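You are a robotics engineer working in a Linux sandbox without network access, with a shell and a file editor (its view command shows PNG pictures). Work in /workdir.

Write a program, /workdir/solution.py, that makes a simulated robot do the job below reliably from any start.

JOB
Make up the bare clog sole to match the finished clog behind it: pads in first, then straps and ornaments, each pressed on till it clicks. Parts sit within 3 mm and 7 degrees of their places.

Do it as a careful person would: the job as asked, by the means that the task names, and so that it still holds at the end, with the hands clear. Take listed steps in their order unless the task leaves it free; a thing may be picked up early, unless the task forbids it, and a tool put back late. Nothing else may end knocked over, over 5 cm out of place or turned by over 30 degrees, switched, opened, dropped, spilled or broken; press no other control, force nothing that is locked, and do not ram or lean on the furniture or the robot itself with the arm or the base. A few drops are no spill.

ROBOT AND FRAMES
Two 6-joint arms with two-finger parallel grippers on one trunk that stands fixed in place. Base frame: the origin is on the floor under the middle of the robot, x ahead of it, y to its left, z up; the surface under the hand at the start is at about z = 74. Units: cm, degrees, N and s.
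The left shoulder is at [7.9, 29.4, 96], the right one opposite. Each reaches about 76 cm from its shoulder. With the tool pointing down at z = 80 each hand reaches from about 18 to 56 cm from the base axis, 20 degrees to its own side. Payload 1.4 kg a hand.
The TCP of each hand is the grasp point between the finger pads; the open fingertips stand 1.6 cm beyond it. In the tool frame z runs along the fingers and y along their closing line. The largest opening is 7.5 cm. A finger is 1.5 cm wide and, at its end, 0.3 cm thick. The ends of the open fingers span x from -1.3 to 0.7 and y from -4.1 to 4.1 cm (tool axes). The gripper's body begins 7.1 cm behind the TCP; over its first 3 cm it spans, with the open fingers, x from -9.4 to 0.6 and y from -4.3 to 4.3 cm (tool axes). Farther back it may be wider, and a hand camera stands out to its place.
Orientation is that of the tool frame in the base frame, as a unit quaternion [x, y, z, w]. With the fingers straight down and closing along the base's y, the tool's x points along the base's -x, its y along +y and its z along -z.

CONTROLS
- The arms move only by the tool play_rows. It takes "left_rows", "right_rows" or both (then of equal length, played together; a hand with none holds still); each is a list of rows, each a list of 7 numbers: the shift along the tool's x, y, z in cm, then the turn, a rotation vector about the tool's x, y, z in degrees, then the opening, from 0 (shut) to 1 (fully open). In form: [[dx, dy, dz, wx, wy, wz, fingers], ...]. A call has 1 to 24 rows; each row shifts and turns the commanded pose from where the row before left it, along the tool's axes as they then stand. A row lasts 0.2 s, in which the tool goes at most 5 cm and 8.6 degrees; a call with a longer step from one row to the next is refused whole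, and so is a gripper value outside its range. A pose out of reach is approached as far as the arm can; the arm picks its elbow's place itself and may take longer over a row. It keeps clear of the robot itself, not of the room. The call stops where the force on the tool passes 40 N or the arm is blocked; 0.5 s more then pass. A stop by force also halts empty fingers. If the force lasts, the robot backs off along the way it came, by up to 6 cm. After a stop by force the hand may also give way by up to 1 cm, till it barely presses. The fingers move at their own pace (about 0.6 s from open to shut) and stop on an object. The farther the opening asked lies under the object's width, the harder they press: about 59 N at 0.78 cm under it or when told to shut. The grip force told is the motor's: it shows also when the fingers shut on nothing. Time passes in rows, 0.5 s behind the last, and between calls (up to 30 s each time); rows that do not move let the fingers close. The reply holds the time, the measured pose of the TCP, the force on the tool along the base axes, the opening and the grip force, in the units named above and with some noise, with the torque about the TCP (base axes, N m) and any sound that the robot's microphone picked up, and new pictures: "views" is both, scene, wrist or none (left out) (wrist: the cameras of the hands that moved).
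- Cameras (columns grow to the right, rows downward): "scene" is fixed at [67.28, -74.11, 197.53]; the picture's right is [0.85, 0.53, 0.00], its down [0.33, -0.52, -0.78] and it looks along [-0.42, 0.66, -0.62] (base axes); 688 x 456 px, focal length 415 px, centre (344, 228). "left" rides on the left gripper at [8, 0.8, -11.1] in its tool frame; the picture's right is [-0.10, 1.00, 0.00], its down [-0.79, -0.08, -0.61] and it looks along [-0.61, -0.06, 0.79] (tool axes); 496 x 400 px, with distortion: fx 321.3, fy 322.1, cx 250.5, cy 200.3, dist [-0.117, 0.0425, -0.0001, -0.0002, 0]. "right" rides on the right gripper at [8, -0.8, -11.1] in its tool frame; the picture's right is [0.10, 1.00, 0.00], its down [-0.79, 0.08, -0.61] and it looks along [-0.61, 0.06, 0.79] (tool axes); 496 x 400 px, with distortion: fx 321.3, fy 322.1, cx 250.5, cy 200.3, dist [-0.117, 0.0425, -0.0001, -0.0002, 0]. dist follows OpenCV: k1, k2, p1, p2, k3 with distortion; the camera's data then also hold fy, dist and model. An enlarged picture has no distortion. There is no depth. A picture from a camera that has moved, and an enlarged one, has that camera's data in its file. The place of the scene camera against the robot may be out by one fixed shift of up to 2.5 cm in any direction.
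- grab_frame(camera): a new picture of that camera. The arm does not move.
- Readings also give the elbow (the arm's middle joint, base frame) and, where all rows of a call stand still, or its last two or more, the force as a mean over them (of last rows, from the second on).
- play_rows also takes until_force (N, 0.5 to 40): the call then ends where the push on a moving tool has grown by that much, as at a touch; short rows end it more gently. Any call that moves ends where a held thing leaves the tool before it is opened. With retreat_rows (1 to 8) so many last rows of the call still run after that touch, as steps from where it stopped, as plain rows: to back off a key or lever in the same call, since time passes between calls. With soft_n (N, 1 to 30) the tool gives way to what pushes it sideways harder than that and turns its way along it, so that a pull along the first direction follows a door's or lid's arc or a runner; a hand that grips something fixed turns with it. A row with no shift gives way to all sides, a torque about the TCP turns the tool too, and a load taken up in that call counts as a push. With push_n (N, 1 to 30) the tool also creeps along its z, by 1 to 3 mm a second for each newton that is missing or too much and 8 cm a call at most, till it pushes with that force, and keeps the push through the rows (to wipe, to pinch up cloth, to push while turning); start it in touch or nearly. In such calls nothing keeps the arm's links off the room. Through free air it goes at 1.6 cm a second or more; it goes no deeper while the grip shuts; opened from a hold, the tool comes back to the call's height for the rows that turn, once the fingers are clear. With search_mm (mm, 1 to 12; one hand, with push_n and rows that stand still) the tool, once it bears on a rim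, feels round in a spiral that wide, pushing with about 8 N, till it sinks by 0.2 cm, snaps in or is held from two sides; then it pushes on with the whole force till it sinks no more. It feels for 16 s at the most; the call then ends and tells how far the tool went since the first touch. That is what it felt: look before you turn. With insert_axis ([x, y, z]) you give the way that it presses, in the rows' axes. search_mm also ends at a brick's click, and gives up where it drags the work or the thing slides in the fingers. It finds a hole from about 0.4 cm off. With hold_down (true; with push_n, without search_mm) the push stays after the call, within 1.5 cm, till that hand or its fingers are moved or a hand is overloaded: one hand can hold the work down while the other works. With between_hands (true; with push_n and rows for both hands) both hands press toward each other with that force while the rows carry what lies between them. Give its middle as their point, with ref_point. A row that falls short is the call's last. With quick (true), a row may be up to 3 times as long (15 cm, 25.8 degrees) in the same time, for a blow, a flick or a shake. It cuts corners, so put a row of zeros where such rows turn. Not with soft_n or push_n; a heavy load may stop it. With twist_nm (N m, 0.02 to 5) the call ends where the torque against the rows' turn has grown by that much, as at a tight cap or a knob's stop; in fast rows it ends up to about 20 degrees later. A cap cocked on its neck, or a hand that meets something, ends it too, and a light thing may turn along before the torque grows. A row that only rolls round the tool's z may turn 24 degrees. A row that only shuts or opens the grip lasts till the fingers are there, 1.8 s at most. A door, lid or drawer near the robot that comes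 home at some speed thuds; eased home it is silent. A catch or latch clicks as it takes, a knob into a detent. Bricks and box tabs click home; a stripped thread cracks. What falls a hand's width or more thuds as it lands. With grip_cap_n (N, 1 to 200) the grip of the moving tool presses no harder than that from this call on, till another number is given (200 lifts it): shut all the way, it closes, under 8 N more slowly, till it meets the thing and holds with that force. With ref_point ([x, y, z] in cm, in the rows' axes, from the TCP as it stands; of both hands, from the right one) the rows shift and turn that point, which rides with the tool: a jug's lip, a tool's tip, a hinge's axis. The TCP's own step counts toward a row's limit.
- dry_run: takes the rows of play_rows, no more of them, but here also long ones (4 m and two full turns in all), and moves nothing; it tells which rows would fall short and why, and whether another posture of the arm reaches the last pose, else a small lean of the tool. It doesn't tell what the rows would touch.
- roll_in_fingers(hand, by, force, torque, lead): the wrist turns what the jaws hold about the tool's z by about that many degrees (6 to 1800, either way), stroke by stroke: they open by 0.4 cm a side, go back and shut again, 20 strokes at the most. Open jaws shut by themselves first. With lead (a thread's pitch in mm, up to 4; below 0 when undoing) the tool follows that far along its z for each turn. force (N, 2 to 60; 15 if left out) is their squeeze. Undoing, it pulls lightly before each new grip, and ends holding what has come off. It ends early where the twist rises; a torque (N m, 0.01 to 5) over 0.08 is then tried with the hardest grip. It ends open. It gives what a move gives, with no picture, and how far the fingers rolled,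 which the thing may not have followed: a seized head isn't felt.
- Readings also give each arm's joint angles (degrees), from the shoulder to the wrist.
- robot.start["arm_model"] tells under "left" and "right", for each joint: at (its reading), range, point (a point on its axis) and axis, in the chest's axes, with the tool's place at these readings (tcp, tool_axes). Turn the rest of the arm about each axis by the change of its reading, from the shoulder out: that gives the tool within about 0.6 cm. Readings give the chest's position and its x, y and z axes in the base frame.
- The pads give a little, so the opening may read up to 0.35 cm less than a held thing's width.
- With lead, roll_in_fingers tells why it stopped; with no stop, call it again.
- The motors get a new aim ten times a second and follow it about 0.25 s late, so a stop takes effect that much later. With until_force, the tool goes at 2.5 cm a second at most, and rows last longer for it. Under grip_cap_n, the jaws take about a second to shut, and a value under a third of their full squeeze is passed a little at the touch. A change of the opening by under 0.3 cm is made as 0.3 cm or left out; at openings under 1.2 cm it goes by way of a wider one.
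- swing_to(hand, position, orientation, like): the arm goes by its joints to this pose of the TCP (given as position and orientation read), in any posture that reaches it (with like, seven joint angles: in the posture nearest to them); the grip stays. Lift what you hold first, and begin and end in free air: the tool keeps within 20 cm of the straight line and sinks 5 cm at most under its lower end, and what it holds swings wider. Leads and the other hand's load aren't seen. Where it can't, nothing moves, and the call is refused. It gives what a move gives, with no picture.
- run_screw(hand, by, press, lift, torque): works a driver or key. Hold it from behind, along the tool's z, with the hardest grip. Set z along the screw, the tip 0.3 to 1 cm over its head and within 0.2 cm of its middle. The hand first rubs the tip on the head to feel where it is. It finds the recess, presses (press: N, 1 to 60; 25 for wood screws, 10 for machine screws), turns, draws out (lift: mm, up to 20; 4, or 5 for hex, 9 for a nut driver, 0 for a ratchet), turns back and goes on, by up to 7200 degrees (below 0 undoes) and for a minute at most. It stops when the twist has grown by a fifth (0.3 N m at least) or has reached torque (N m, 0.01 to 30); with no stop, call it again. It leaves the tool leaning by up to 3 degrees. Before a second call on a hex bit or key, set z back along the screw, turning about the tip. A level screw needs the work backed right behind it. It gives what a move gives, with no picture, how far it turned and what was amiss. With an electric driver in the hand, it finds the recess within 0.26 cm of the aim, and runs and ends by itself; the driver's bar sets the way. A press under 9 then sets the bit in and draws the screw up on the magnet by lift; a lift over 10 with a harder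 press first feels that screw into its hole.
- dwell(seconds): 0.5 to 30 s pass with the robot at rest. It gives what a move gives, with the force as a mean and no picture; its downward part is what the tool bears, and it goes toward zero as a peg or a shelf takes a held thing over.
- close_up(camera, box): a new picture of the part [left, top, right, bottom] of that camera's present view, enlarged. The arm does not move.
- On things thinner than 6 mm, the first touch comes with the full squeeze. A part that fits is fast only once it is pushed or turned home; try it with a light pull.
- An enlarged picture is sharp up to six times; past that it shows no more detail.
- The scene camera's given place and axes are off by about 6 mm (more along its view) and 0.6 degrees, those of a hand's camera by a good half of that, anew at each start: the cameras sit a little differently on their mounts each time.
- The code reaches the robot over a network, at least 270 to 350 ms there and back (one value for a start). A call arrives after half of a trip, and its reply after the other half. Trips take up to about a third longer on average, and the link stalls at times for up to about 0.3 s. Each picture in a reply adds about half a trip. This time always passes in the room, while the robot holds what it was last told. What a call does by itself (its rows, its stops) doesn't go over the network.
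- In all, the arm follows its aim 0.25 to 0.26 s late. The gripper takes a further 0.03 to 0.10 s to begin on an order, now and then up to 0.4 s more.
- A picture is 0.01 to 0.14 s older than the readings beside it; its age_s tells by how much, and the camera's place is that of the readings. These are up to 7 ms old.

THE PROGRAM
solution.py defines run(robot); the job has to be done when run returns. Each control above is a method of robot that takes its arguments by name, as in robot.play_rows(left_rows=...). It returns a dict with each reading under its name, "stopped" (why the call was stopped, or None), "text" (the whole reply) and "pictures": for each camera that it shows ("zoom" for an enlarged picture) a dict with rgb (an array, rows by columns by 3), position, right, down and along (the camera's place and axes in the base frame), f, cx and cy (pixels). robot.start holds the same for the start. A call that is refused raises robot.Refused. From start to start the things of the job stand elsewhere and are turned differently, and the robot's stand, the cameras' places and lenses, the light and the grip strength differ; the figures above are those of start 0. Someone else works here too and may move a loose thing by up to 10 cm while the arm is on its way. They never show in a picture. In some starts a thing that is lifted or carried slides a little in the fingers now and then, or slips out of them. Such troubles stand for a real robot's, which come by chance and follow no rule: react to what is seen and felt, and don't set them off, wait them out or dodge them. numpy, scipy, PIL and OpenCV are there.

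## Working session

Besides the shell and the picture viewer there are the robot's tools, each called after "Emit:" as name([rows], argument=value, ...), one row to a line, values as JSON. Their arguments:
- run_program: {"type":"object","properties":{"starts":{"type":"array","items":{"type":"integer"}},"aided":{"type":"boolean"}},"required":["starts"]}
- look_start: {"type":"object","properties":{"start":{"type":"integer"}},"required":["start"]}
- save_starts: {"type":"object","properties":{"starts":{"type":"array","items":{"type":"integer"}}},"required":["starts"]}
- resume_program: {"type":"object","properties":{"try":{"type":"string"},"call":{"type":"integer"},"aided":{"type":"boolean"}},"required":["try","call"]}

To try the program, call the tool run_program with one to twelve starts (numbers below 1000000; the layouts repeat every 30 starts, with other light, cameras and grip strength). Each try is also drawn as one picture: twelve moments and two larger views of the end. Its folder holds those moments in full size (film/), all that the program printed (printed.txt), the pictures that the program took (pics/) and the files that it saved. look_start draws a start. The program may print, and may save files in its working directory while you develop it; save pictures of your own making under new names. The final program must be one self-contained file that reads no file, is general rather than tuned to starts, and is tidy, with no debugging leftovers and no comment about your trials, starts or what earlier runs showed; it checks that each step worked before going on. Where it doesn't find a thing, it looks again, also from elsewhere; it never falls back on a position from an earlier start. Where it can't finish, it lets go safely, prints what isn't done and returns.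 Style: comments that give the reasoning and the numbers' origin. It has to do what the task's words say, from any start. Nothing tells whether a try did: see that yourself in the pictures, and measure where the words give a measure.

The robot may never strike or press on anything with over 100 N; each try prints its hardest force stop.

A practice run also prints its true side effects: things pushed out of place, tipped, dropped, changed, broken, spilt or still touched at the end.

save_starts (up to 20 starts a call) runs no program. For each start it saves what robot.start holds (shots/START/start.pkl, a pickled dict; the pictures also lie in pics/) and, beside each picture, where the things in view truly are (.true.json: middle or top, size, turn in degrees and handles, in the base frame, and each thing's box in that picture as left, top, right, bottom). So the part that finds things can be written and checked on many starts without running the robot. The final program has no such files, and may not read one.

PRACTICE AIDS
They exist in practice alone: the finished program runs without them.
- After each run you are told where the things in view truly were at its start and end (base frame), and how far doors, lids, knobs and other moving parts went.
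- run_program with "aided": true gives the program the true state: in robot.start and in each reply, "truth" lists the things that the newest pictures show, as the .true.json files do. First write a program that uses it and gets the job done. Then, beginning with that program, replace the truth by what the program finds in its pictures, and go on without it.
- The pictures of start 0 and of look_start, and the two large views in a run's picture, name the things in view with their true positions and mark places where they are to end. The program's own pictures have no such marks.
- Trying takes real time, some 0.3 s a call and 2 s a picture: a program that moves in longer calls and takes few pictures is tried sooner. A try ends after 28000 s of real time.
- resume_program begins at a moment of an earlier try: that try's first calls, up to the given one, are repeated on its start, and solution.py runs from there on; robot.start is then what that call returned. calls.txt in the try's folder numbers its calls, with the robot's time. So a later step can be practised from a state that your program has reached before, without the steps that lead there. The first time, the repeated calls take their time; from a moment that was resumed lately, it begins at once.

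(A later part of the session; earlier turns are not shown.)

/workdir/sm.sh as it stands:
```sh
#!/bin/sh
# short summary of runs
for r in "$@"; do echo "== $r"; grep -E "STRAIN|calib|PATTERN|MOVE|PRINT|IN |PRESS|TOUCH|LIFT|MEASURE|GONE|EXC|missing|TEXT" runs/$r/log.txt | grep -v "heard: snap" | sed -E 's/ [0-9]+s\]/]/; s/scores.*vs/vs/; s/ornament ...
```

```bash
cd /workdir && cat src/a_base.py src/d_arm.py
```

```text
"""Make up a clog: two pads, three straps, three ornaments, each pressed home on the bare sole.

The fits have 0.5 mm of play while the arms are off by a centimetre, so nothing is placed by
dead reckoning. Every part and the sole have a small 3-D model that is fitted to the hand camera's
pictures; part and seat are measured in the same picture and the difference is steered to zero.
Units are cm, degrees and newtons. A pose is a 4 x 4 matrix.
"""
import cv2
import numpy as np
from scipy.optimize import least_squares
from scipy.spatial.transform import Rotation


class Setback(Exception):
    """A step didn't work out; the part is looked for afresh and tried again."""


# ----------------------------------------------------------------------------- geometry


def rot(vector):
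    """Rotation matrix of a rotation vector in degrees."""
    return cv2.Rodrigues(np.radians(np.asarray(vector, float)))[0]


def rotvec(matrix):
    return Rotation.from_matrix(matrix[:3, :3]).as_rotvec(degrees=True)


def pose(matrix=None, place=(0, 0, 0)):
    out = np.eye(4)
    if matrix is not None:
        out[:3, :3] = matrix[:3, :3]
    out[:3, 3] = place
    return out


def shift(x=0.0, y=0.0, z=0.0):
    return pose(None, (x, y, z))


def turn(x=0.0, y=0.0, z=0.0):
    return pose(rot((x, y, z)))


def step(six):
    """Pose from a shift and a rotation vector, the order of a row of play_rows."""
    return pose(rot(six[3:]), six[:3])


def unstep(matrix):
    return np.r_[matrix[:3, 3], rotvec(matrix)]


def inv(matrix):
    return pose(matrix[:3, :3].T, -matrix[:3, :3].T @ matrix[:3, 3])


def difference(goal, now):
    """Shift and turn, in the base axes, that take one pose to another."""
    return np.r_[goal[:3, 3] - now[:3, 3], rotvec(goal[:3, :3] @ now[:3, :3].T)]


def apply(matrix, points):
    return np.asarray(points, float) @ matrix[:3, :3].T + matrix[:3, 3]


def unit(vectors):
    return vectors / (np.linalg.norm(vectors, axis=-1, keepdims=True) + 1e-12)


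def heading(matrix, axis=0):
    """Direction of one of a pose's axes, seen from above."""
    return np.degrees(np.arctan2(matrix[1, axis], matrix[0, axis]))


def lean(matrix):
    """Angle between a pose's z and the vertical."""
    return np.degrees(np.arccos(np.clip(matrix[2, 2], -1, 1)))


def level(matrix):
    """The pose with the axis that is nearest to the vertical made vertical."""
    up = matrix[:3, np.abs(matrix[2, :3]).argmax()]
    return pose(rot(np.degrees(np.cross(up, (0, 0, np.sign(up[2]))))) @ matrix[:3, :3], matrix[:3, 3])


def slid_to_height(place, eye, z):
    """A thing seen from `eye`, moved along the line of sight to a height: the picture can hardly tell the two apart."""
    ray = place[:3, 3] - eye
    return shift(*ray * (z - place[2, 3]) / ray[2]) @ place


def wrap(angle, period=360.0):
    return (angle + period / 2) % period - period / 2


def nearest_rotation(matrix):
    u, _, v = np.linalg.svd(matrix)
    return u @ v


def along_line(points, gap):
    """Points about `gap` apart on a polyline, with its direction at each."""
    points = np.asarray(points, float)
    pieces = np.diff(points, axis=0)
    ends = np.r_[0, np.cumsum(np.linalg.norm(pieces, axis=1))]
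    count = max(1, round(ends[-1] / gap))
    at = (np.arange(count) + 0.5) * ends[-1] / count
    i = np.searchsorted(ends, at) - 1
    return points[i] + pieces[i] * ((at - ends[i]) / np.diff(ends)[i])[:, None], unit(pieces[i])


def ellipse(a, b, count=48):
    angle = np.linspace(0, 2 * np.pi, count, endpoint=False)
    return np.c_[a * np.cos(angle), b * np.sin(angle)]


# ----------------------------------------------------------------------------- the arms

FULL_OPENING = 7.5
TIP = 1.6                          # the fingertips stand this far beyond the TCP
JOINTS = [0, 1, 3, 4, 5, 6]        # the third of the seven listed joints never moves
# Measured by pressing on the bench and by slow sweeps to and fro: a joint's stiffness (N m per
# degree), its backlash behind the reading, and how far its command must lead before it moves.
STIFFNESS = np.radians([80, 80, 80, 10, 10, 10])
BACKLASH = np.array([0.14, 0.03, 0.01, 0.04, 0.09, 0.06])
DEAD_BAND = np.array([0.27, 0.68, 0.42, 0.38, 0.5, 0.4]) + BACKLASH
NIMBLE = np.array([0.3, 0.3, 0.35, 1, 1, 1])      # how freely each joint is used for small steps
CAMERA_AT = (8.7, 0, -12)          # the middle of the camera's case, in the tool's frame
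TOUCH = 3.0                        # in free air, friction alone reads as up to 2 N of downward force
UP = np.array([0, 0, 1.0])
DOWN = turn(y=180)                 # the tool pointing down, its camera towards the robot


class Block:
    """A box that is only ever in the way."""

    def __init__(self, place, low, high):
        self.pose, self.boxes = place, [(np.array(low), np.array(high))]
        corners = np.array([(high[0], high[1]), (low[0], high[1]), (low[0], low[1]), (high[0], low[1])])
        self.paint = Solid.prism(corners, [(low[2], 1), (high[2], 1)]).paint


def moved_balls(place, balls):
    return np.c_[apply(place, balls[:, :3]), balls[:, 3]]


def gap_between(thing, balls):
    """The least gap between a thing's boxes and balls (x, y, z, radius in the base frame)."""
    points, gap = apply(inv(thing.pose), balls[:, :3]), np.inf
    for low, high in thing.boxes:
        out = np.maximum(low - points, points - high)
        gap = min(gap, (np.linalg.norm(np.maximum(out, 0), axis=1) + np.minimum(out.max(1), 0) - balls[:, 3]).min())
    return gap


class Fingers:
    """The two fingers, in the tool's frame."""

    # Height, front, back and thickness of a finger's sections, from its outline in the hand camera.
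    SECTIONS = ((TIP, 0.6, -0.8, 0.24), (-1.23, 0.62, -2.66, 0.74), (-6.0, 0.63, -5.77, 2.7))

    def __init__(self, gap):
        inner = gap / 2 + 0.025
        self.solids = [Solid([[(front, side * inner, z), (front, side * (inner + thick), z),
                               (back, side * (inner + min(thick, 0.3)), z), (back, side * inner, z)]
                              for z, front, back, thick in self.SECTIONS]) for side in (-1, 1)]
        box = np.array([(1, 1), (-1, 1), (-1, -1), (1, -1)]) * (5.2, max(inner + 3.3, 4.8)) + (-4.3, 0)
        self.body = Solid.prism(box, [(-9, 1), (-5.5, 1)])
        # Balls (x, y, z, radius) that cover the fingers, the gripper's body and the camera on its stalk.
        balls = []
        for z in (1.3, 0.6, -0.3, -1.3, -2.8, -4.4, -6.0):
            back = np.interp(-z, [-TIP, 1.23, 6], [-0.8, -3.0, -8.0])
            thick = np.interp(-z, [-TIP, 1.23, 6], [0.5, 0.8, 2.7])
            balls += [(x, side * (inner + thick / 2), z, thick / 2)
                      for side in (-1, 1) for x in np.linspace(back + thick / 2, 0.6 - thick / 2, 3)]
        balls += [(x, y, -8.6, 1.6) for x in (-7.8, -4.4, -1) for y in (-2.9, 0, 2.9)]
        balls += [(-4.4, 0, z, 4.0) for z in (-12, -16, -20)]
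        self.balls = np.array(balls + [(*CAMERA_AT, 1.7), (5.5, 0, -13.5, 1.5), (2, 0, -14, 1.5)])

    @classmethod
    def lowest(cls, tool):
        """Where the shut fingers' ends touch a level surface: at their middle, or at a corner if the tool leans."""
        corners = apply(tool, [(x, 0, TIP) for x in cls.SECTIONS[0][1:3]])
        share = np.clip(0.5 + (corners[1, 2] - corners[0, 2]) / 0.2, 0, 1)
        return share * corners[0] + (1 - share) * corners[1]

    def look_for(self, cues, seen_at):
        others = cues.hidden
        cues.hidden = cv2.dilate(self.body.paint(cues.view, seen_at, cues.view.blank()), np.ones((41, 41)))
        for solid in self.solids:
            cues.outline(solid, seen_at, "finger")
        cues.hidden = others

    def paint(self, view, seen_at, mask):
        for solid in self.solids + [self.body]:
            solid.paint(view, seen_at, mask)
        return mask


def told_camera(picture):
    axes = np.transpose([picture[axis] for axis in ("right", "down", "along")])
    return pose(nearest_rotation(axes), picture["position"])


class Shot:
    """A hand camera's picture together with the state of the arm that took it."""

    def __init__(self, arm, picture):
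        self.arm, self.view = arm, View(picture)
        self.joints, self.fingers = arm.q, Fingers(max(arm.gap, 0.0))
        self.part, self.held = arm.part, arm.held

    @property
    def camera(self):
        return self.arm.tool(self.joints) @ self.arm.mount

    def hidden(self, others=(), margin=3):
        """Mask of what the hand covers, and of what other things (thing, pose in the base frame) cover."""
        mask, to_camera = self.fingers.paint(self.view, inv(self.arm.mount), self.view.blank()), inv(self.camera)
        if self.part:
            self.part.paint(self.view, inv(self.arm.mount) @ self.held, mask)
        for thing, place in others:
            if apply(to_camera, place[:3, 3])[2] > 6:
                thing.paint(self.view, to_camera @ place, mask)
        return cv2.dilate(mask, np.ones((2 * margin + 1,) * 2))

    def sight(self, frame=np.eye(4), others=()):
        return self.view, self.hidden(others), frame


class Arm:
    """One arm. It is steered by its joint angles, since its errors (offsets, friction, give) lie there.

    `q` are the angles as read and `aim` as commanded. Poses are true ones: they include the offsets
    of the joints and of the arm's foot, and the camera's mount, that calibration finds.
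    """

    # The robot keeps its hands 2.2 cm from the plate that the arms stand on, whatever their opening.
    # Both shapes are fitted to where dry_run says that rows would fall short.
    PLATE, HAND = Block(np.eye(4), (-20, -42, 80.4), (14.4, 42, 85.4)), Fingers(3.0).balls

    def __init__(self, robot, side):
        self.robot, self.side = robot, side
        start = robot.start
        model = start["arm_model"][side]
        chest = pose(np.transpose(start["chest axes"]), start["chest position"])
        self.zero, self.range = np.array(model["at"])[JOINTS], np.array(model["range"])[JOINTS]
        self.points = apply(chest, np.array(model["point"])[JOINTS])
        self.axes = unit(np.array(model["axis"])[JOINTS] @ chest[:3, :3].T)
        self.flange = chest @ pose(nearest_rotation(np.transpose(model["tool_axes"])), model["tcp"])
        self.offsets, self.foot, self.bias = np.zeros(6), np.zeros(3), np.zeros(6)
        self.q = self.aim = self.zero
        self.opening = FULL_OPENING
        self.part, self.held = None, None       # what it holds, and that part's pose in the tool's frame
        self.grip_gap = 0.0                     # the fingers' gap when they had shut on it
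        self.clicked = self.stopped = self.adrift = False
        self.strain = 0.0                       # by how many degrees a command leads its joint, at the most
        self.read(start)
        self.aim = self.first = self.q
        self.given_mount = self.mount = inv(self.chain(self.q)[0]) @ told_camera(start["pictures"][side])

    def chain(self, angles):
        """The tool's pose, its shift and turn (base axes) for a degree of each joint, and a point on each axis."""
        matrix, place, points, axes = np.eye(3), np.zeros(3), [], []
        for point, axis, angle in zip(self.points, self.axes, angles - self.zero):
            points.append(matrix @ point + place)
            axes.append(matrix @ axis)
            matrix = matrix @ rot(axis * angle)
            place = points[-1] - matrix @ point
        tool = pose(matrix, place) @ self.flange
        return tool, np.c_[np.radians(np.cross(axes, tool[:3, 3] - points)), axes].T, points

    def shortfall(self, q, points):
        """How much less far the wrist truly is from the shoulder than the angles say, as a vector.

        The foot's offset is made up at the elbow, which works the less the straighter that is. The
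        factor is fitted to sightings of the sole with the elbow between 20 and 130 degrees.
        """
        outward = unit(points[3] - points[1])
        return 216 * (self.foot @ outward / max(q[2], 15)) ** 2 * outward

    def bend(self, q):
        """The elbow's angle, less what the shortfall takes from its hold on the reach. At 0 the arm is stretched."""
        return q[2] - 510 * np.linalg.norm(self.shortfall(q, self.chain(q)[2])) / max(q[2], 15)

    def true_chain(self, q):
        tool, rates, points = self.chain(q + self.offsets)
        short = self.shortfall(q, points)
        tool[:3, 3] += self.foot - short
        rates[:3, 2] += 2 * short / max(q[2], 15)
        return tool, rates

    def correct(self, values):
        """Take on six joint offsets, a step of the camera's mount, and how far off the TCP was read at the start."""
        self.offsets, self.mount = values[:6], self.given_mount @ step(values[6:12])
        self.foot = values[12:] + (self.chain(self.first)[0] - self.chain(self.first + self.offsets)[0])[:3, 3]

    def allows(self, q, margin):
        """Whether the arm can take these angles with `margin` degrees to spare."""
        tool, _, points = self.chain(q)
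        upper, camera = unit(points[2] - points[1]), apply(tool, CAMERA_AT) - points[1]
        # Near its full stretch the elbow can't steer the tool any more. Folded up, it brings the
        # camera to the upper arm, and the robot halts when their middles are 5 cm apart.
        return ((q > self.range[:, 0] + margin).all() and (q < self.range[:, 1] - margin).all()
                and self.bend(q) > 16 + 2.5 * margin and q[2] < 166 - margin
                and np.linalg.norm(camera - upper * np.clip(camera @ upper, -6, 26)) > 6.3 + margin / 3
                and gap_between(self.PLATE, moved_balls(tool, self.HAND)) > 2.4 + margin / 4)

    def tool(self, q=None):
        return self.true_chain(self.q if q is None else q)[0]

    def bearing(self, point):
        return np.degrees(np.arctan2(point[1] - self.points[0, 1], point[0] - self.points[0, 0]))

    def solve(self, goal, near=None, margin=4.0):
        """Readings at which the tool has this pose; None if that is within `margin` degrees of a joint's end."""
        if near is None:
            bearing = self.bearing(goal[:3, 3])
            near = (bearing * self.axes[0, 2], 35, 80, 55, 90, wrap(heading(goal, 1) - 90 - bearing))
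        q, weights = np.array(near), np.array([1, 1, 1, 0.3, 0.3, 0.3])
        for _ in range(14):
            tool, rates = self.true_chain(q)
            miss, rates = difference(goal, tool) * weights, rates * weights[:, None]
            if np.linalg.norm(miss) < 0.002:
                return q if self.allows(q, margin) else None
            change = np.linalg.solve(rates.T @ rates + 1e-5 * np.eye(6), rates.T @ miss)
            q = q + change * min(1, 25 / np.abs(change).max())
        return None

    def read(self, reply):
        """Take in a reply. Joint angles and the tool's pose are both rounded, so they are merged."""
        side = self.side
        q = np.array(reply[side + "_joint angles"])[JOINTS]
        told = pose(Rotation.from_quat(reply[side + "_orientation"]).as_matrix(), reply[side + "_position"])
        tool, rates, _ = self.chain(q)
        weights = 0.05 / np.array([0.012, 0.012, 0.012, 0.06, 0.06, 0.06])
        rates, miss = rates * weights[:, None], difference(told, tool) * weights
        q = q + np.linalg.solve(rates.T @ rates + np.eye(6), rates.T @ miss)
        self.q = np.clip(self.q, q - BACKLASH, q + BACKLASH)
        self.gap = reply[side + "_grip_width"]
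        self.load = reply[side + "_wrist_force"][2]        # how hard the tool bears down
        self.listen(reply)

    def listen(self, reply):
        self.clicked |= any(sound in str(reply.get("heard")) for sound in ("snap", "click"))
        return reply

    def play(self, aims, opening=None, **options):
        """Command these joint angles, a row each; gives the last reply."""
        self.opening = self.opening if opening is None else float(np.clip(opening, 0, FULL_OPENING))
        aims = list(aims)
        while aims:
            rows, last = [], self.aim
            while aims and len(rows) < 24:
                share = 1.0
                while True:      # a row may go 5 cm and 8.6 degrees
                    aim = last + share * (aims[0] - last)
                    row = unstep(inv(self.chain(last)[0]) @ self.chain(aim)[0])
                    if np.linalg.norm(row[:3]) < 4.8 and np.linalg.norm(row[3:]) < 8.4:
                        break
                    share *= 0.7
                if share == 1.0:
                    aims.pop(0)
                rows.append([*map(float, row), self.opening / FULL_OPENING])
                last = aim
            reply = self.robot.play_rows(**{self.side + "_rows": rows}, **options)
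            self.aim = last
            self.read(reply)
            self.stopped = reply["stopped"] or "out of reach" in reply["text"]
            # After a stop the robot puts its command where the tool is. At its limits it may also shift
            # the command without a word; then the lead that is reckoned here is more than the load explains.
            self.strain = np.abs(self.aim - self.q - self.bias).max()
            self.adrift = self.strain > 4 + 0.8 * abs(self.load)
            if self.stopped or self.adrift:
                self.aim, self.bias = self.q, np.zeros(6)
            if self.stopped:
                aims = []
            if self.part and self.gap < 0.5 * self.grip_gap:
                self.part.lose(self.tool()[:3, 3])
                self.part = None
                raise Setback("it slipped out of the fingers")
        return reply

    def lead(self):
        """Where each command lies in its joint's dead band, from -1 to 1."""
        return np.clip((self.aim - self.q - self.bias) / DEAD_BAND, -1, 1)

    def follow(self, path, opening=None, fine=False):
        """Go through these angles, each command leading by the joint's dead band.

        Left at the edge of their bands, shoulder and elbow may break loose later and sink a stretched
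        arm by 2 cm. So their commands end inside, unless it is a `fine` move and more is to come.
        """
        start, lead, aims = self.q, self.lead(), []
        for before, q in zip([start] + path, path):
            lead = np.clip(lead + (q - before) / 0.06, -1, 1)
            aims.append(q + self.bias + lead * DEAD_BAND)
        self.play(aims if fine else aims + [aims[-1], aims[-1] - lead * DEAD_BAND * (0, 0.8, 0.8, 0, 0, 0)], opening)
        if fine and not self.stopped:
            # A joint that has moved shows where the middle of its dead band lies in this posture.
            moved = (np.abs(self.q - start) > 0.2) & (np.abs(lead) == 1)
            self.bias = self.bias + 0.3 * moved * np.clip(path[-1] - self.q, -1.5, 1.5)

    def line(self, goal, pace):
        """Readings along the straight way to a pose, `pace` cm apart; None if a part of it is out of reach."""
        here, q, path = self.tool(), self.q, []
        way = unstep(inv(here) @ goal)
        count = int(np.ceil(max(np.linalg.norm(way[:3]) / pace, np.linalg.norm(way[3:]) / (3 * pace), 1)))
        for i in range(count):
            q = self.solve(here @ step(way * (i + 1) / count), q, margin=1.0)
            if q is None:
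                return None
            path.append(q)
        return path

    def glide(self, goal, pace=1.0, fine=True):
        path = self.line(goal, pace)
        if path is None:
            raise Setback("a straight move is out of reach")
        self.follow(path, fine=fine)

    def nudge(self, goal, force=0.0):
        """A small step of the command towards a pose, and so much more force downwards.

        While it moves, the arm wavers by about a millimetre, which a stretched elbow turns into several.
        So the steps are short, and the nimble wrist does more of them than the sticky shoulder, at the
        price of a degree or so of lean. A joint that has to move also takes up a third of its dead band.
        """
        tool, rates = self.true_chain(self.q)
        miss, weights = difference(goal, tool), 1 / np.array([0.03, 0.03, 0.03, 0.3, 0.3, 0.15])
        for part, most in ((miss[:2], 0.15), (miss[2:3], 0.15), (miss[3:], 1.0)):
            part *= min(0.7, most / (np.linalg.norm(part) + 1e-9))
        weighted = rates * weights[:, None]
        change = np.linalg.solve(weighted.T @ weighted + np.diag(1 / NIMBLE ** 2), weighted.T @ (weights * miss))
        needed = np.abs(change) * np.linalg.norm(rates[:3], axis=0) > 0.03
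        change += needed * (np.sign(change) - self.lead()) * DEAD_BAND / 3
        self.play([self.aim + change + self.push_lead(tool[:3, 3], force * -UP)])

    def relax(self):
        """Bring the commands well inside the dead bands, so that nothing jumps when the fingers shut or open."""
        rest = self.q + self.bias + 0.6 * self.lead() * DEAD_BAND
        self.play([self.aim + (rest - self.aim) * share for share in (0.4, 0.7, 1, 1)])

    def settle_at(self, goal):
        """Come to rest within 2 mm of a pose and 1 mm of its height (1.7 mm if it is hard); tells whether it did."""
        relaxed = False
        for tolerance in np.linspace(0.08, 0.17, 50):
            miss = difference(goal, self.tool())
            there = abs(miss[2]) < tolerance and np.linalg.norm(miss[:2]) < 0.2
            if there and relaxed or self.load > 3 * TOUCH:
                return there
            relaxed = there
            self.relax() if there else self.nudge(goal)
        return False

    def touch_down(self, farthest):
        """Go straight down till the tool bears on something; tells whether it did within so many cm."""
        start, fell = self.tool(), np.inf
        for _ in range(40):
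            sunk = start[2, 3] - self.tool()[2, 3]
            if self.load > TOUCH and fell < 0.07 or self.clicked or sunk > farthest:
                break
            self.nudge(shift(z=-sunk - 0.3) @ start)
            fell = start[2, 3] - self.tool()[2, 3] - sunk
        return self.load > TOUCH

    def press(self, point, hardest):
        """Bear down on a point, 3 N harder at a time, till it clicks; then ease off.

        The robot gives up once its command leads by 15 cm or 20 degrees, which a leaning tool at full
        stretch reaches at 20 N. So the last of the force is given a little along the fingers, which
        loads the wrist less; at a quarter of the downward force it doesn't slide the sole.
        """
        base = self.aim
        down, along = (self.push_lead(point, way) for way in (-UP, self.tool()[:3, 2] * (1, 1, 0)))
        for force in range(3, hardest + 1, 3):
            lead = force * down + 0.7 * max(force - 10, 0) * along
            ahead = difference(self.tool(base + lead), self.tool())
            if self.clicked or np.linalg.norm(ahead[:3]) > 14.5 or np.linalg.norm(ahead[3:]) > 19.5:
                break
            self.play([base + lead] * 2)
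            if self.stopped or self.adrift:
                return
        self.relax()

    def push_lead(self, point, force):
        """How far the commands must lead for the tool to bear on a point with just this force."""
        tool, rates = self.true_chain(self.q)
        moment = np.cross(point - tool[:3, 3], force) / 100
        return (np.degrees(rates[:3]).T @ force / 100 + rates[3:].T @ moment) / STIFFNESS

    def set_fingers(self, opening):
        self.play([self.aim] * 5, opening)      # they take 0.6 s, and may start 0.4 s late

    def shoot(self):
        """A picture at rest. Without the two still rows it may show the end of the move before."""
        return Shot(self, self.play([self.aim] * 2, views="wrist")["pictures"][self.side])

    def zoom(self, shot, point, width):
        """An enlarged picture, `width` cm across, around a point that `shot` shows."""
        seen = apply(inv(shot.camera), point)
        size = shot.view.size * np.clip(width * shot.view.focal[0] / seen[2] / shot.view.size[0], 0.2, 1)
        corner = np.clip(shot.view.project(seen) - size / 2, 0, shot.view.size - size)
        box = [int(k) for k in (*corner, *(corner + size))]
        return Shot(self, self.listen(self.robot.close_up(camera=self.side, box=box))["pictures"]["zoom"])


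def calibrate(arms, sightings, finger_fits):
    """Fit each arm's offsets and its camera's mount; returns the sole's pose and the worst miss.

    Every sighting (shot, fit) shows the same level sole of known height. The spreads are those of the
    robot's description: a wrist some degrees off, a camera some millimetres and half a degree, and
    the fingertips some millimetres.
    """
    spread = np.repeat([0.8, 2.5, 0.35, 0.4, 0.45], 3)
    noise = np.array([0.05, 0.05, 0.05, 0.17, 0.17, 0.12])
    first = sightings[-1][0].camera @ sightings[-1][1].pose

    def misses(x):
        for arm, values in zip(arms, x[3:].reshape(len(arms), -1) * spread):
            arm.correct(values)
        sole = shift(x[0], x[1], BENCH_Z + SOLE_HEIGHT) @ turn(z=x[2])
        out = [unstep(inv(sole) @ shot.camera @ fit.pose) / noise for shot, fit in sightings]
        # The fingers' outline ties the camera to the fingertips much better than it tells a turn.
        out += [unstep(shift(z=-TIP) @ arm.mount @ fit.pose @ shift(z=TIP)) / (0.015, 0.015, 0.015, 0.5, 0.5, 0.3)
                for arm, fit in finger_fits]
        return np.concatenate(out + [x[3:]])

    result = least_squares(misses, np.r_[first[:2, 3], heading(first), np.zeros(len(spread) * len(arms))],
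                           loss="soft_l1", f_scale=2.0, max_nfev=25)
    left = misses(result.x)[:6 * len(sightings)].reshape(-1, 6) * noise
    x, y, yaw = result.x[:3]
    return shift(x, y, BENCH_Z + SOLE_HEIGHT) @ turn(z=yaw), np.linalg.norm(left[:, :3], axis=1).max()
```

```bash
cd /workdir && cat src/h_job.py
```

```text
# ----------------------------------------------------------------------------- the job


class Job(Survey):
    """Takes the parts one by one and presses them home."""

    def __init__(self, robot):
        super().__init__(robot)
        self.planner, self.refused = Planner(self.arms, self.bench), robot.Refused

    def way_down(self, arm, tool, opening=None):
        """Angles that lead from above the ceiling to HOVER above a pose of the tool."""
        q = arm.solve(shift(z=HOVER) @ tool, margin=1.0)
        if q is None:
            raise Setback("it is out of reach")
        return self.way_up(arm, q, opening)[::-1]

    def approach(self, arm, tool, opening=None):
        """Go to where the way down to a pose begins, and check from there that all is as it was."""
        top = self.way_down(arm, tool, opening)[0]
        self.use(arm)
        self.travel(arm, top, opening)
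        shot = arm.shoot()
        self.update(shot)
        return shot

    def descend(self, arm, part, place, grasp):
        if self.planner.cost(arm, part, place, grasp, slack=True) == np.inf:
            raise Setback("the way down is no longer free")
        way = self.way_down(arm, place @ grasp.tool)
        self.go(arm, way[1:] or way)
        return arm.shoot()

    def sight(self, part, shot, expected):
        """Refit a loose part. If it has been moved, the plan for it is void."""
        if part.pose is not None:
            others = self.bench.in_front(part, part.pose, shot)
            fit = fit_part(part, shot, part.pose, (0.7, 0.15, 0.5, 6), (14, 10, 6, 4, 3, 2), others)
            if fit.shown < 0.4:      # hidden from here, so the look before has to do
                return
            part.pose = self.confirm(part, shot, fit.place) if fit.merit > 0.2 else None
            if part.pose is None and fit.score > 0.85:      # the hand's shadow may spoil its colour, not its outline
                part.pose = fit.place
        if part.pose is None:
            part.lose(expected[:3, 3])
            self.scan(shot)
        if part.pose is None or np.linalg.norm((part.pose - expected)[:3, 3]) > 2:
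            raise Setback("it was not where it had been seen")
        # Found afresh, it may have come out turned by a like-looking angle.
        spin = heading(inv(part.pose) @ expected)
        part.pose = level(part.pose) @ turn(z=spin - (0 if part.symmetry == 30 else wrap(spin, part.symmetry)))

    def see_sole(self, shot, spread=(1, 0.3, 0.7, 3), reaches=(20, 14, 10, 6, 4, 3, 2), without=()):
        sole = self.bench.sole
        fit = fit_near(sole, shot, sole.pose, spread, reaches, [(part, part.pose) for part in without])
        if fit.score < 0.6:
            raise Setback("the sole was not where it had been seen")
        sole.put(fit.place)

    def see_held(self, arm, shot, slide, pivot):
        """Refit the part in the fingers. They fix it across their faces; along those it may slide and turn.

        An ornament is too small to show its distance, so its height stays as it was felt while that fits.
        """
        part, tool = arm.part, inv(arm.mount)
        zoom = self.close_up(shot, part, arm.tool() @ arm.held)
        zoom.part = shot.part = None
        guess, axes = tool @ arm.held, tool @ turn(y=np.degrees(np.arctan2(arm.held[0, 2], arm.held[2, 2])))
        spread = (slide, 0.05, 0.005 if isinstance(part, Ornament) else slide, 0.5, pivot, 0.7)
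        fit = Fit(part, [zoom.sight()], guess, axes, spread, (12, 8, 5, 3, 2))
        if fit.score < 0.75:
            slid = (0.6, 0.1, 0.6, 1, 10, 2)
            starts = [Fit(part, [shot.sight()], guess, axes, slid, (10, 6, 4, 3),
                          tool @ shift(z=1) @ turn(y=angle) @ shift(z=-1) @ arm.held).pose
                      for angle in (0, -7, 7, -16, 16)]
            other = max((Fit(part, [zoom.sight()], guess, axes, slid, (8, 5, 3, 2), start) for start in starts),
                        key=lambda fit: fit.count)
            fit = other if other.count > 1.3 * fit.count else fit
        if fit.score < 0.3:
            raise Setback("it can't be made out in the fingers")
        shot.part = part
        shot.held = arm.held = arm.mount @ fit.pose
        if isinstance(part, Ornament) and np.linalg.norm((fit.pose - guess)[:3, 3]) > max(3 * slide, 0.3):
            raise Setback("it has slid in the fingers, so its height there isn't known")
        return fit

    def feel_height(self, arm, part, grasp):
        """A flat part is held by its top 4 to 6 mm. To get that right, the fingertips touch what it lies on."""
        arm.glide(shift(z=0.2) @ part.pose @ grasp.tool)
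        touched, felt = arm.touch_down(2), Fingers.lowest(arm.tool())[2] - self.bench.in_recess(part) * part.depth / 2
        if not touched or abs(felt - part.pose[2, 3]) > 0.65:
            self.give_up(arm, part, grasp, "the fingers didn't come down beside it")
        part.pose[2, 3] = felt

    def give_up(self, arm, part, grasp, trouble):
        part.lose(arm.tool()[:3, 3])
        self.let_go(arm, grasp.opening)
        raise Setback(trouble)

    def come_over(self, part, move):
        """Come down to just above a loose part, looking at it twice on the way."""
        arm, grasp, planned = move.arm, move.grasp, part.pose
        arm.clicked = False
        self.sight(part, self.approach(arm, planned @ grasp.tool, grasp.opening), planned)
        self.sight(part, self.descend(arm, part, part.pose, grasp), part.pose)

    def touch(self, arm, part, grasp):
        arm.glide(shift(z=0.8) @ part.pose @ grasp.tool)
        arm.clicked = False
        if not arm.touch_down(1.6):
            raise Setback("the fingertips didn't meet it")

    def drag(self, part, move):
        """The fingertips grip a part better than the mat does. A command 0.6 cm too low keeps some 5 N on it."""
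        arm = move.arm
        self.come_over(part, move)
        self.touch(arm, part, move.grasp)
        way = shift(*(move.to - part.pose)[:2, 3], -0.6)
        part.lose(move.to[:3, 3])
        arm.glide(way @ arm.tool(), 0.5, fine=False)
        arm.glide(shift(z=HOVER) @ arm.tool())

    def pick(self, part, move):
        arm, grasp = move.arm, move.grasp
        self.come_over(part, move)
        if isinstance(part, Strap):
            arm.glide(part.pose @ grasp.tool)
        else:
            self.feel_height(arm, part, grasp)
        if not arm.settle_at(part.pose @ grasp.tool):
            self.give_up(arm, part, grasp, "the fingers didn't come to rest beside it")
        arm.set_fingers(0)
        part.handled = True
        # The pads give, so the gap reads up to 0.35 less than the width held.
        if not max(grasp.width - 0.45, 0.15) < arm.gap < grasp.width + 0.25:
            self.give_up(arm, part, grasp, "the fingers didn't shut on it as they should")
        arm.part, arm.held, arm.grip_gap = part, grasp.centred(inv(arm.tool()) @ part.pose), arm.gap
        place, part.pose = part.pose, None
        if self.bench.sole.bears(place):
            self.lift_off(arm, grasp)
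        arm.glide(shift(z=HOVER) @ place @ grasp.tool)
        self.see_held(arm, arm.shoot(), 0.15, 2)

    def lift_off(self, arm, grasp):
        """Lift the held part a little off the sole. If it is wedged, the sole comes along; then it is left in."""
        sole = self.bench.sole
        self.see_sole(arm.shoot())
        arm.glide(shift(z=1.3) @ arm.tool(), 0.3)
        fit = fit_near(sole, arm.shoot(), sole.pose, (0.3, 0.15, 0.4, 1), (8, 6, 4, 3, 2))
        if fit.score < 0.6 or fit.place[2, 3] - sole.pose[2, 3] > 0.35:
            arm.clicked = False
            if arm.touch_down(2):
                self.leave_in_sole(arm, grasp)
            raise Setback("the sole moved when it was lifted off")

    def leave_in_sole(self, arm, grasp):
        part, sole = arm.part, self.bench.sole
        part.seated = True
        sole.put(sole.pose)
        self.let_go(arm, grasp.opening)
        part.done = arm.clicked

    def let_go(self, arm, opening):
        arm.relax()
        arm.part, tool = None, arm.tool()
        arm.set_fingers(opening)
        sprung = difference(tool, arm.tool())[:2]
        if np.linalg.norm(sprung) > 0.6:      # only from where it stood is the way out known to be free
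            arm.glide(shift(*sprung) @ arm.tool())
        arm.glide(arm.tool() @ shift(z=-BACK_OUT))

    def put_down(self, move):
        arm, part = move.arm, move.arm.part
        grasp = Grasp(inv(arm.held), arm.gap)
        self.approach(arm, move.to @ grasp.tool)
        if self.bench.clearance(moved_balls(move.to, part_balls(part))) < 1:
            raise Setback("the spot for it is no longer free")
        self.descend(arm, part, move.to, grasp)
        arm.glide(shift(z=0.8) @ move.to @ grasp.tool)
        arm.clicked = False
        arm.touch_down(2)
        part.pose = level(arm.tool() @ arm.held)
        part.pose[2, 3] = level(move.to)[2, 3] if lean(move.to) > 45 else BENCH_Z
        self.let_go(arm, grasp.opening)

    def offset(self, arm, seat):
        """The held part's pose from its seat, as a step."""
        return unstep(inv(self.bench.sole.pose @ seat) @ arm.tool() @ arm.held)

    def feel_in(self, arm, seat):
        """Steer the part over its hole, bearing on the rim with about 3 N; tells whether it sank in."""
        part, sole, touches, resting = arm.part, self.bench.sole, 0, 0
        for i in range(60):
            if i % 5 == 0 and not arm.clicked:
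                shot = arm.shoot()
                self.see_held(arm, shot, 0.05, 0.7)
                self.see_sole(shot, (0.15, 0.1, 0.3, 0.5), (6, 4, 3, 2))
            off = self.offset(arm, seat)
            sunk = part.depth - off[2]
            # Heights are known to 0.15 cm only, so half the depth will do if it stays there. A pad can
            # jam aslant at that depth, so it is worked for longer.
            resting = resting + 1 if sunk > part.caught / 2 else 0
            if sunk > part.caught or resting > (18 if isinstance(part, Pad) else 6) or arm.clicked:
                return True
            touching = arm.load > (0.6 if sunk > -0.2 else 1.2) * TOUCH
            touches += touching
            if touching and touches > 2 and sunk < -0.08 and isinstance(part, Ornament):
                # It bears on the stud, so it hangs lower in the fingers than it seemed to.
                tool, held = arm.tool(), arm.tool() @ arm.held
                arm.held = inv(tool) @ slid_to_height(held, apply(tool, arm.mount[:3, 3]), held[2, 3] + 0.5 * sunk)
            # It may already hang in the chamfer, held by friction. Steering on would then only wind the
            # command up: a part that slides freely never holds a joint back by as much as 3 degrees.
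            if touching and touches % 10 == 0 or arm.strain > 3:
                arm.press(apply(arm.tool(), arm.held[:3, 3]), 6)
                continue
            # If it doesn't find the hole where the pictures put it, it tries in a widening spiral.
            aside = turn(z=35 * touches)[:2, 0] * np.clip(0.012 * (touches - 4), 0, 0.25)
            if not touching:
                off[2] = off[2] - 0.3 if np.linalg.norm(off[:2] - aside) < 0.2 else part.depth + 0.1
            arm.nudge(sole.pose @ seat @ shift(*aside, off[2]) @ inv(arm.held), 0.6 * (TOUCH - arm.load) * touching)
        return False

    def push_in(self, arm, seat):
        """Find the hole and press. A strap that needs more force can be let go there; an ornament might fall off."""
        part, arm.clicked = arm.part, False
        if not self.feel_in(arm, seat):
            raise Setback("it didn't go into its hole")
        arm.touch_down(part.depth)
        if not isinstance(part, Pad):
            arm.press(apply(arm.tool(), arm.held[:3, 3]), 30)
        if isinstance(part, Ornament) and not arm.clicked:
            raise Setback("it didn't click")

    def seat(self, move):
        arm, part, sole = move.arm, move.arm.part, self.bench.sole

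        def above(height):
            return sole.pose @ move.to @ shift(z=part.depth + height)

        shot = self.approach(arm, above(0) @ inv(arm.held))
        self.see_held(arm, shot, 0.1, 1.5)
        self.see_sole(shot)
        shot = self.descend(arm, part, above(0), Grasp(inv(arm.held), arm.gap))
        self.see_sole(shot, (0.3, 0.15, 0.4, 1), (10, 6, 4, 3, 2))
        arm.glide(above(0.4) @ inv(arm.held))
        try:
            self.push_in(arm, move.to)
        except Setback:
            if arm.part:
                self.lift_off(arm, move.grasp)
            raise
        self.leave_in_sole(arm, move.grasp)

    def gauge(self, *parts):
        """Seated parts' poses in their seats' frames, or None if not near. Two views tell height from place."""
        sole, sights = self.bench.sole, [[] for _ in parts]
        middle = np.mean([apply(part.seat, (0, 0, part.height)) for part in parts], 0)
        for yaw in (50, -50):
            shot = self.look_at(apply(sole.pose, middle), 23, yaw)
            if shot:
                self.see_sole(shot, without=parts)
                zoom = shot.arm.zoom(shot, apply(sole.pose, middle), 14)
                for part, seen in zip(parts, sights):      # a part must have no say in where its own seat is
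                    fit = fit_near(sole, zoom, sole.pose, (0.2, 0.1, 0.3, 0.5), (6, 4, 3, 2), [(part, part.pose)])
                    seen.append(zoom.sight(fit.pose @ part.seat, self.bench.in_front(part, part.pose, shot)))
        return [fit_seated(part, seen) for part, seen in zip(parts, sights)]

    def set_upright(self, strap, place):
        """A strap that leans in its slots would only wedge under a push, so its crown is led back over them."""
        crown = shift(z=strap.height)
        upright = level(place @ crown) @ inv(crown)
        for _, arm, grasp in self.planner.ways_to_hold(strap, strap.pose @ upright, Planner.TILTS)[:1]:
            self.see_sole(self.approach(arm, strap.pose @ upright @ grasp.tool, grasp.opening))
            self.see_sole(self.descend(arm, strap, strap.pose @ upright, grasp))
            arm.glide(strap.pose @ upright @ grasp.tool)
            arm.set_fingers(0)
            arm.glide(strap.pose @ shift(z=place[2, 3]) @ grasp.tool, 0.3)
            self.let_go(arm, grasp.opening)

    def press_home(self, part):
        """Press a part that sits in its hole with the shut fingertips; tells whether it is then home.

        A pad always needs this, as the fingers that hold it come to rest on the sole. Where no click
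        comes, the cameras tell whether the part is down. If it leans, its high side is pressed.
        """
        top, part.seated = part.rim[0][0, 2], True
        self.bench.sole.put(self.bench.sole.pose)
        for presses in range(4):
            place, = self.gauge(part)
            if place is not None and isinstance(part, Strap) and lean(place) > 5:
                self.set_upright(part, place)
                raise Setback("it leaned in its slots")
            if place is None or np.linalg.norm(place[:2, 3]) > 0.35 or abs(heading(place)) > 6:
                break
            high = max(apply(place, part.rim[0]), key=lambda point: point[2])
            down = high[2] - top < 0.1 + 0.06 * presses and np.linalg.norm(place[:3, 3]) < 0.25
            if down and presses and isinstance(part, Pad):
                return True
            if down and presses == 3:      # a catch holds a part back by only 0.1 cm, so it is given every chance
                print(f"The {part.name} is down, but gave no click.")
                return True
            point = apply(part.pose, (*high[:2] * min(lean(place) / 5, 0.6), top))
            ways = self.planner.for_pressing(self.planner.ways_to_touch(part, point, Planner.TILTS))
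            if presses == 3 or not ways:
                break
            _, arm, grasp = ways[0]
            self.see_sole(self.approach(arm, part.pose @ grasp.tool, 0))
            self.see_sole(self.descend(arm, part, part.pose, grasp))
            self.touch(arm, part, grasp)
            arm.press(Fingers.lowest(arm.tool()), 21 if isinstance(part, Pad) else 33)
            arm.glide(arm.tool() @ shift(z=-BACK_OUT))
            if arm.clicked:
                return True
        seat = part.pose
        part.lose(seat[:3, 3])
        if place is not None:
            part.pose = level(seat @ place)
        return False

    def free_hands(self):
        for arm in self.arms:
            if arm.part:
                self.put_down(self.planner.way_out(arm))
        return True

    def advance(self, part):
        """Make the next move with a part, from how things now are."""
        self.find_parts(part)
        if (part.seated or self.bench.in_recess(part)) and self.press_home(part):
            part.done = True
            return
        self.find_parts(part)
        move = self.planner.next_move(part)
        try:
            if move.kind == "drag":
                self.drag(part, move)
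            else:
                self.pick(part, move)
                (self.seat if move.kind == "seat" else self.put_down)(move)
        except Setback:
            self.planner.failed.append((move.arm, move.arm.tool()))
            raise

    def review(self):
        """Look whether the straps and ornaments are still home; a finger under a strap's edge can lever it out."""
        def home(part, place):      # its top is within the job's 3 mm
            return place is not None and np.linalg.norm(((place - np.eye(4)) @ shift(z=part.height))[:3, 3]) < 0.3

        parts = [part for part in self.bench.straps + self.bench.ornaments if part.done]
        for part, place in zip(parts, self.gauge(*parts)):      # what seems amiss gets a look of its own
            part.done = home(part, place) or home(part, *self.gauge(part))
        return True

    def next_part(self):
        """Low straps go before high ones, and so do their ornaments: then the fingers have most room."""
        bench = self.bench
        order = bench.pads + bench.straps + sorted(bench.ornaments, key=lambda ornament: ornament.strap.height)
        return next((part for part in order if not part.done), None)

    def work_on(self, part):
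        """One attempt at a part; tells whether it is then another's turn."""
        self.free_hands()
        if isinstance(part, Ornament):
            self.review()
        if self.next_part() is part:
            self.advance(part)
        return self.next_part() is not part

    def persist(self, name, attempt, times):
        """Repeat an attempt till it tells that it is done. A setback may shift the sole, so that is found afresh."""
        self.planner.failed, self.vain_searches = [], 0
        for _ in range(times):
            try:
                if self.sole_in_doubt:
                    self.find_sole()
                if attempt():
                    return
            except (Setback, self.refused) as trouble:
                print(f"{name}: {trouble}.")
                self.sole_in_doubt = True
            if self.vain_searches == 4:
                break
        raise Setback(f"{name} is given up")

    def make_up_clog(self):
        self.persist("The calibration", self.calibrate, 4)
        self.persist("The pattern", self.read_pattern, 4)
        self.fit_all()

    def fit_all(self):
        for _ in range(16):      # there are eight parts, and some may come loose again
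            if not self.next_part():
                self.persist("The last look", self.review, 3)
            part = self.next_part()
            if not part:
                return
            self.persist("The " + part.name, lambda: self.work_on(part), 20)

    def put_down_all(self):
        self.sole_in_doubt = False
        self.persist("Putting down", self.free_hands, 3)

    def park(self):
        self.use(None)


def run(robot):
    job = Job(robot)
    for stage in (job.make_up_clog, job.put_down_all, job.park):
        try:
            stage()
        except (Setback, robot.Refused) as trouble:
            print(f"{trouble}.")
    left = [part.name for part in job.bench.parts if not part.done]
    print("Not done: " + ", ".join(left) + "." if left else "The clog is made up.")
```

```bash
cd /workdir && ./sm.sh 048_start247 048_start265
```

```text
== 048_start247
[42] calib miss 0.13 n 14 scores [1.0, 1.0, 0.99, 1.0, 1.0, 0.97, 0.99, 0.99, 0.98, 0.97, 0.97, 1.0, 1.0, 1.0] fing [0.89, 0.92] 
[47] PATTERN [78.53 5.34 81.15] -89.9 [('bra', 'blu', 0.0), ('bra', 'yel', 0.0), ('flo', 'red', -30.0)]
[64] MOVE long pad [40.85 -5.67] lean 1 left tilt 23 width 6.2 home
[99] IN long pad True steps 4
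[118] MEASURE long pad [-0.03 0.1 0.23 -0.9 0.34 0.63] score 1.00 n 176 off 0.26
[122] TOUCH left tilt 16 q [ 34.67 56.87 57.5 44.65 91.47 -84.23]
[141] PRESS [9, 8, 13, 14, 16, 20, 22, 4] no click 
[149] MEASURE long pad [-0.02 0.13 0.07 2.16 -0.45 0.62] score 0.98 n 176 off 0.12
[149] MOVE round pad [ 59.27 -19.01] lean 0 right tilt 23 width 4.2 carry to [40. -4.] lean 0
[195] MOVE round pad [39.99 -3.96] lean 0 left tilt 23 width 5.0 home
[235] IN round pad True steps 9
[249] MEASURE round pad [ 0. 0.14 0.34 0.07 0.05 -0.11] score 0.99 n 156 off 0.36
[253] TOUCH left tilt 16 q [ 21.28 55.87 60.42 43.06 91.87 -84.37]
[267] PRESS [6, 9, 11, 14, 17, 18, 21, 4] no click 
[275] MEASURE round pad [ 0. 0.15 0.04 1.58 0.22 -0.13] score 0.97 n 151 off 0.13
[275] MOVE yellow strap [58.08 24.42] lean 0 left tilt 23 width 2.0 home
[319] IN yellow strap True steps 20
[332] PRESS [8, 9, 13, 14, 16, 0] CLICK 
[335] MOVE red strap [59.52 34.96] lean 1 left tilt 23 width 2.0 home
[370] IN red strap True steps 12
[379] PRESS [4, 9, 11, 13, 1] CLICK 
[382] MOVE blue strap [45.26 23.71] lean 90 left tilt 0 width 0.4 carry to [48. 12.] lean 90
[415] MOVE blue strap [48.07 11.77] lean 90 left tilt 46 width 0.4 carry to [40. 8.] lean 6
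[442] STRAIN 4.3 load 0.0 ADRIFT
[444] TEXT left hand out of reach, approached as far as the arm can: row 2 (row 2: joint 4 at its end (1 is at the shoulder); short by 0.7 cm and 3.0 
[444] STRAIN 7.7 load -0.3 ADRIFT
[444] PRINT The blue strap: the arm was stopped on its way.
[445] TEXT left hand out of reach, approached as far as the arm can: row 1 (row 1: joint 4 at its end (1 is at the shoulder); short by 1.9 cm and 0.0 
[445] PRINT The blue strap: the arm was stopped on its way.
[446] TEXT left hand out of reach, approached as far as the arm can: row 1 (row 1: joint 4 at its end (1 is at the shoulder); short by 2.0 cm and 0.0 
[446] PRINT The blue strap: the arm was stopped on its way.
[447] TEXT left hand out of reach, approached as far as the arm can: row 1 (row 1: joint 4 at its end (1 is at the shoulder); short by 1.9 cm and 0.0 
[447] PRINT The blue strap: the arm was stopped on its way.
[448] TEXT left hand out of reach, approached as far as the arm can: row 1 (row 1: joint 4 at its end (1 is at the shoulder); short by 1.9 cm and 0.0 
[448] PRINT The blue strap: the arm was stopped on its way.
[449] STRAIN 9.9 load 2.9 ADRIFT
[471] MOVE blue strap [44.27 7.95] lean 90 left tilt 46 width 0.4 carry to [44. 12.] lean 6
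[505] MOVE blue strap [44.03 11.77] lean 0 left tilt 23 width 2.0 home
[545] IN blue strap True steps 16
[559] PRESS [6, 6, 9, 14, 15, 17, 2] CLICK 
[569] MEASURE yellow strap [-0.01 0.03 0.01 0.65 0.09 0.12] score 0.93 n 285 off 0.01
[569] MEASURE red strap [-0.01 0.02 0. 0.3 0.21 0.32] score 0.97 n 354 off 0.01
[569] MEASURE blue strap [-0.01 -0.05 -0.01 -0.65 0.01 -0.18] score 0.98 n 320 off 0.02
[569] MOVE brass [ 38.78 -17.6 ] lean 0 right tilt 23 width 1.7 home
[609] IN brass True steps 11
[615] PRESS [1] CLICK 
[625] MEASURE yellow strap [ 0.02 0.01 0.01 0.43 -0.11 -0.42] score 0.95 n 286 off 0.02
[625] MEASURE red strap [-0. -0. -0. -0.04 0. 0.23] score 0.96 n 375 off 0.01
[625] MEASURE blue strap [ 0.01 -0.05 -0.01 -0.64 -0.3 0.08] score 0.89 n 294 off 0.03
[625] MEASURE brass [ 0.01 0.01 0.07 0.3 -0.7 -0.51] score 0.88 n 122 off 0.07
[625] MOVE flower [ 40.12 -12.46] lean 0 right tilt 30 width 2.7 home
[639] STRAIN 3.1 load 4.2 
[696] PRESS [5, 7, 0] no click 
[705] IN flower True steps 49
[712] PRESS [4, 8, 13, -1] CLICK 
[722] MEASURE yellow strap [ 0.01 0.02 0. 0.46 -0.05 -0.35] score 0.97 n 289 off 0.02
[722] MEASURE red strap [ 0. 0. -0. 0.02 -0.03 0.22] score 0.94 n 274 off 0.00
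[722] MEASURE blue strap [-0.01 -0.04 -0.02 -0.62 -0.21 0.04] score 0.88 n 296 off 0.05
[722] MEASURE brass [ 0.01 0. 0.07 0.26 -0.68 -0.07] score 0.87 n 120 off 0.07
[722] MEASURE flower [-0.01 -0. 0.06 -0.06 -0.05 -0.01] score 0.96 n 217 off 0.06
[722] MOVE brass [45.37 1.83] lean 0 left tilt 23 width 1.7 home
[753] IN brass True steps 2
[763] PRESS [5, 6, 10, -3] CLICK 
[772] MEASURE yellow strap [-0. 0.04 0.01 0.74 -0.04 0.16] score 0.89 n 231 off 0.02
[772] MEASURE red strap [-0. 0.03 0. 0.33 0.02 0.33] score 0.96 n 243 off 0.00
[772] MEASURE blue strap [-0.03 -0.05 0. -0.63 0.07 -0.17] score 0.96 n 246 off 0.03
[772] MEASURE brass [-0. -0.02 0.07 -0.01 0.43 0.27] score 0.86 n 118 off 0.07
[772] MEASURE brass [-0.03 -0. 0.1 0.59 1.05 0.04] score 0.83 n 115 off 0.10
[772] MEASURE flower [ 0. -0.01 0.08 0.05 0.24 0.11] score 0.97 n 219 off 0.08
[773] PRINT The clog is made up.
== 048_start265
[40] calib miss 0.16 n 14 scores [1.0, 1.0, 1.0, 1.0, 0.99, 0.99, 1.0, 1.0, 0.97, 0.96, 0.97, 1.0, 1.0, 1.0] fing [0.9, 0.9] 
[46] PATTERN [77.67 15.71 81.49] -91.5 [('bra', 'blu', 0.0), ('bra', 'yel', 0.0), ('flo', 'red', -30.0)]
[65] MOVE long pad [52.63 -4.55] lean 1 left tilt 23 width 6.2 home
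[106] IN long pad True steps 13
[119] MEASURE long pad [ 0.08 -0.12 0.28 -1.42 0.56 0.98] score 0.98 n 166 off 0.31
[124] TOUCH left tilt 8 q [17.6 53.41 63.32 52.23 88.1 83.74]
[140] PRESS [6, 9, 12, 11, 16, 18, 22, 1] no click 
[148] MEASURE long pad [ 0.04 -0.1 0.06 1.01 1.32 0.52] score 0.86 n 149 off 0.14
[148] MOVE round pad [65.78 3.98] lean 1 left tilt 39 width 5.0 carry to [40. -4.] lean 0
[199] MOVE round pad [40.41 -4.35] lean 0 left tilt 0 width 4.2 home
[243] IN round pad True steps 11
[256] MEASURE round pad [-0.02 -0.01 0. 0.15 0.52 1.05] score 0.88 n 138 off 0.02
[260] TOUCH left tilt 0 q [ 11.93 59.77 51.97 65.51 89.13 -42.99]
[278] PRESS [7, 7, 11, 15, 17, 20, 22, 1] no click 
[286] MEASURE round pad [-0. 0.06 -0.02 -0.31 0.16 -0.07] score 0.94 n 146 off 0.07
[286] MOVE yellow strap [56.82 30.93] lean 0 left tilt 23 width 2.0 home
[319] IN yellow strap True steps 10
[331] PRESS [7, 9, 11, 13, 18, 20, 2] CLICK 
[334] MOVE red strap [56.93 45.31] lean 90 left tilt 0 width 0.4 carry to [52. 40.] lean 90
[365] MOVE red strap [52.45 40.09] lean 90 left tilt 46 width 0.4 carry to [48. -4.] lean 6
[399] MOVE red strap [47.97 -4.03] lean 0 left tilt 16 width 2.0 home
[438] IN red strap True steps 11
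[448] PRESS [6, 9, 10, 15, -1] CLICK 
[451] MOVE blue strap [44.35 32.43] lean 1 left tilt 15 width 2.0 home
[491] IN blue strap True steps 17
[502] PRESS [5, 8, 13, 14, 16, 19, 1] CLICK 
[512] MEASURE yellow strap [-0.02 0.03 0. 0.68 0.25 0.55] score 0.95 n 298 off 0.01
[512] MEASURE red strap [-0.02 0.02 0.01 0.36 0.31 0.28] score 0.98 n 384 off 0.01
[512] MEASURE blue strap [ 0. -0.01 0.01 -0.06 -0.06 -0.22] score 0.80 n 286 off 0.01
[512] MOVE brass [ 50.38 -12.83] lean 0 right tilt 0 width 1.7 carry to [ 44. -12.] lean 0
[559] MEASURE yellow strap [-0.02 0.04 -0. 0.68 0.28 0.57] score 0.95 n 306 off 0.01
[559] MEASURE red strap [-0.02 0.03 0.01 0.4 0.28 0.26] score 0.98 n 382 off 0.01
[559] MEASURE blue strap [-0. -0.01 -0. -0.15 -0.01 -0.2 ] score 0.83 n 293 off 0.01
[559] MOVE brass [ 43.84 -11.99] lean 0 left tilt 23 width 1.7 home
[607] IN brass True steps 19
[615] TEXT stopped in row 2 (left hand): the force on the tool passed its limit at 44 N (the readings are from after the stop); the commanded pose is 
[615] STRAIN 8.3 load 1.0 ADRIFT
[615] PRESS [5, 10, 13, 16, 17, 21, 1] CLICK STOPPED
[625] MEASURE yellow strap [-0.02 0.03 0. 0.65 0.21 0.56] score 0.96 n 251 off 0.01
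[625] MEASURE red strap [-0.02 0.03 0.01 0.41 0.26 0.28] score 0.98 n 377 off 0.01
[625] MEASURE blue strap [-0. -0.01 0. -0.29 -0.02 -0.21] score 0.96 n 292 off 0.02
[625] MEASURE brass [ 0.02 0.02 0.09 1.7 -0.94 -0.39] score 0.83 n 114 off 0.09
[625] MOVE flower [43.2 3.07] lean 0 left tilt 16 width 2.7 home
[668] IN flower True steps 9
[674] PRESS [5, 9, -1] CLICK 
[684] MEASURE yellow strap [-0.03 0.03 0. 0.69 0.31 0.59] score 0.92 n 239 off 0.02
[684] MEASURE red strap [-0.03 0.04 0.02 0.64 0.27 0.39] score 0.98 n 258 off 0.03
[684] MEASURE blue strap [-0.01 -0.03 0.02 -0.38 -0.01 -0.21] score 0.95 n 311 off 0.02
[684] MEASURE brass [ 0.06 0.01 0.09 1.2 -2.62 1.18] score 0.81 n 112 off 0.09
[684] MEASURE flower [ 0. -0. 0.07 0.15 0.37 -0.03] score 0.98 n 221 off 0.07
[684] MOVE brass [42.71 14.48] lean 0 left tilt 0 width 1.7 home
[722] IN brass True steps 9
[728] PRESS [6, 8, 12, 1] CLICK 
[737] MEASURE yellow strap [-0.02 0.03 0.01 0.69 0.15 0.57] score 0.96 n 235 off 0.02
[737] MEASURE red strap [-0.03 0.03 0.02 0.62 0.24 0.41] score 0.98 n 258 off 0.03
[737] MEASURE blue strap [-0. -0.02 0.01 -0.27 0.01 -0.29] score 0.78 n 225 off 0.02
[737] MEASURE brass [-0.01 -0.02 0.07 -0.31 1.11 0.26] score 0.93 n 128 off 0.07
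[737] MEASURE brass [-0.02 0. 0.09 1.35 0.94 0.8 ] score 0.84 n 116 off 0.09
[737] MEASURE flower [ 0. -0.01 0.07 0.11 0.34 -0.02] score 0.98 n 222 off 0.08
[738] PRINT The clog is made up.
```

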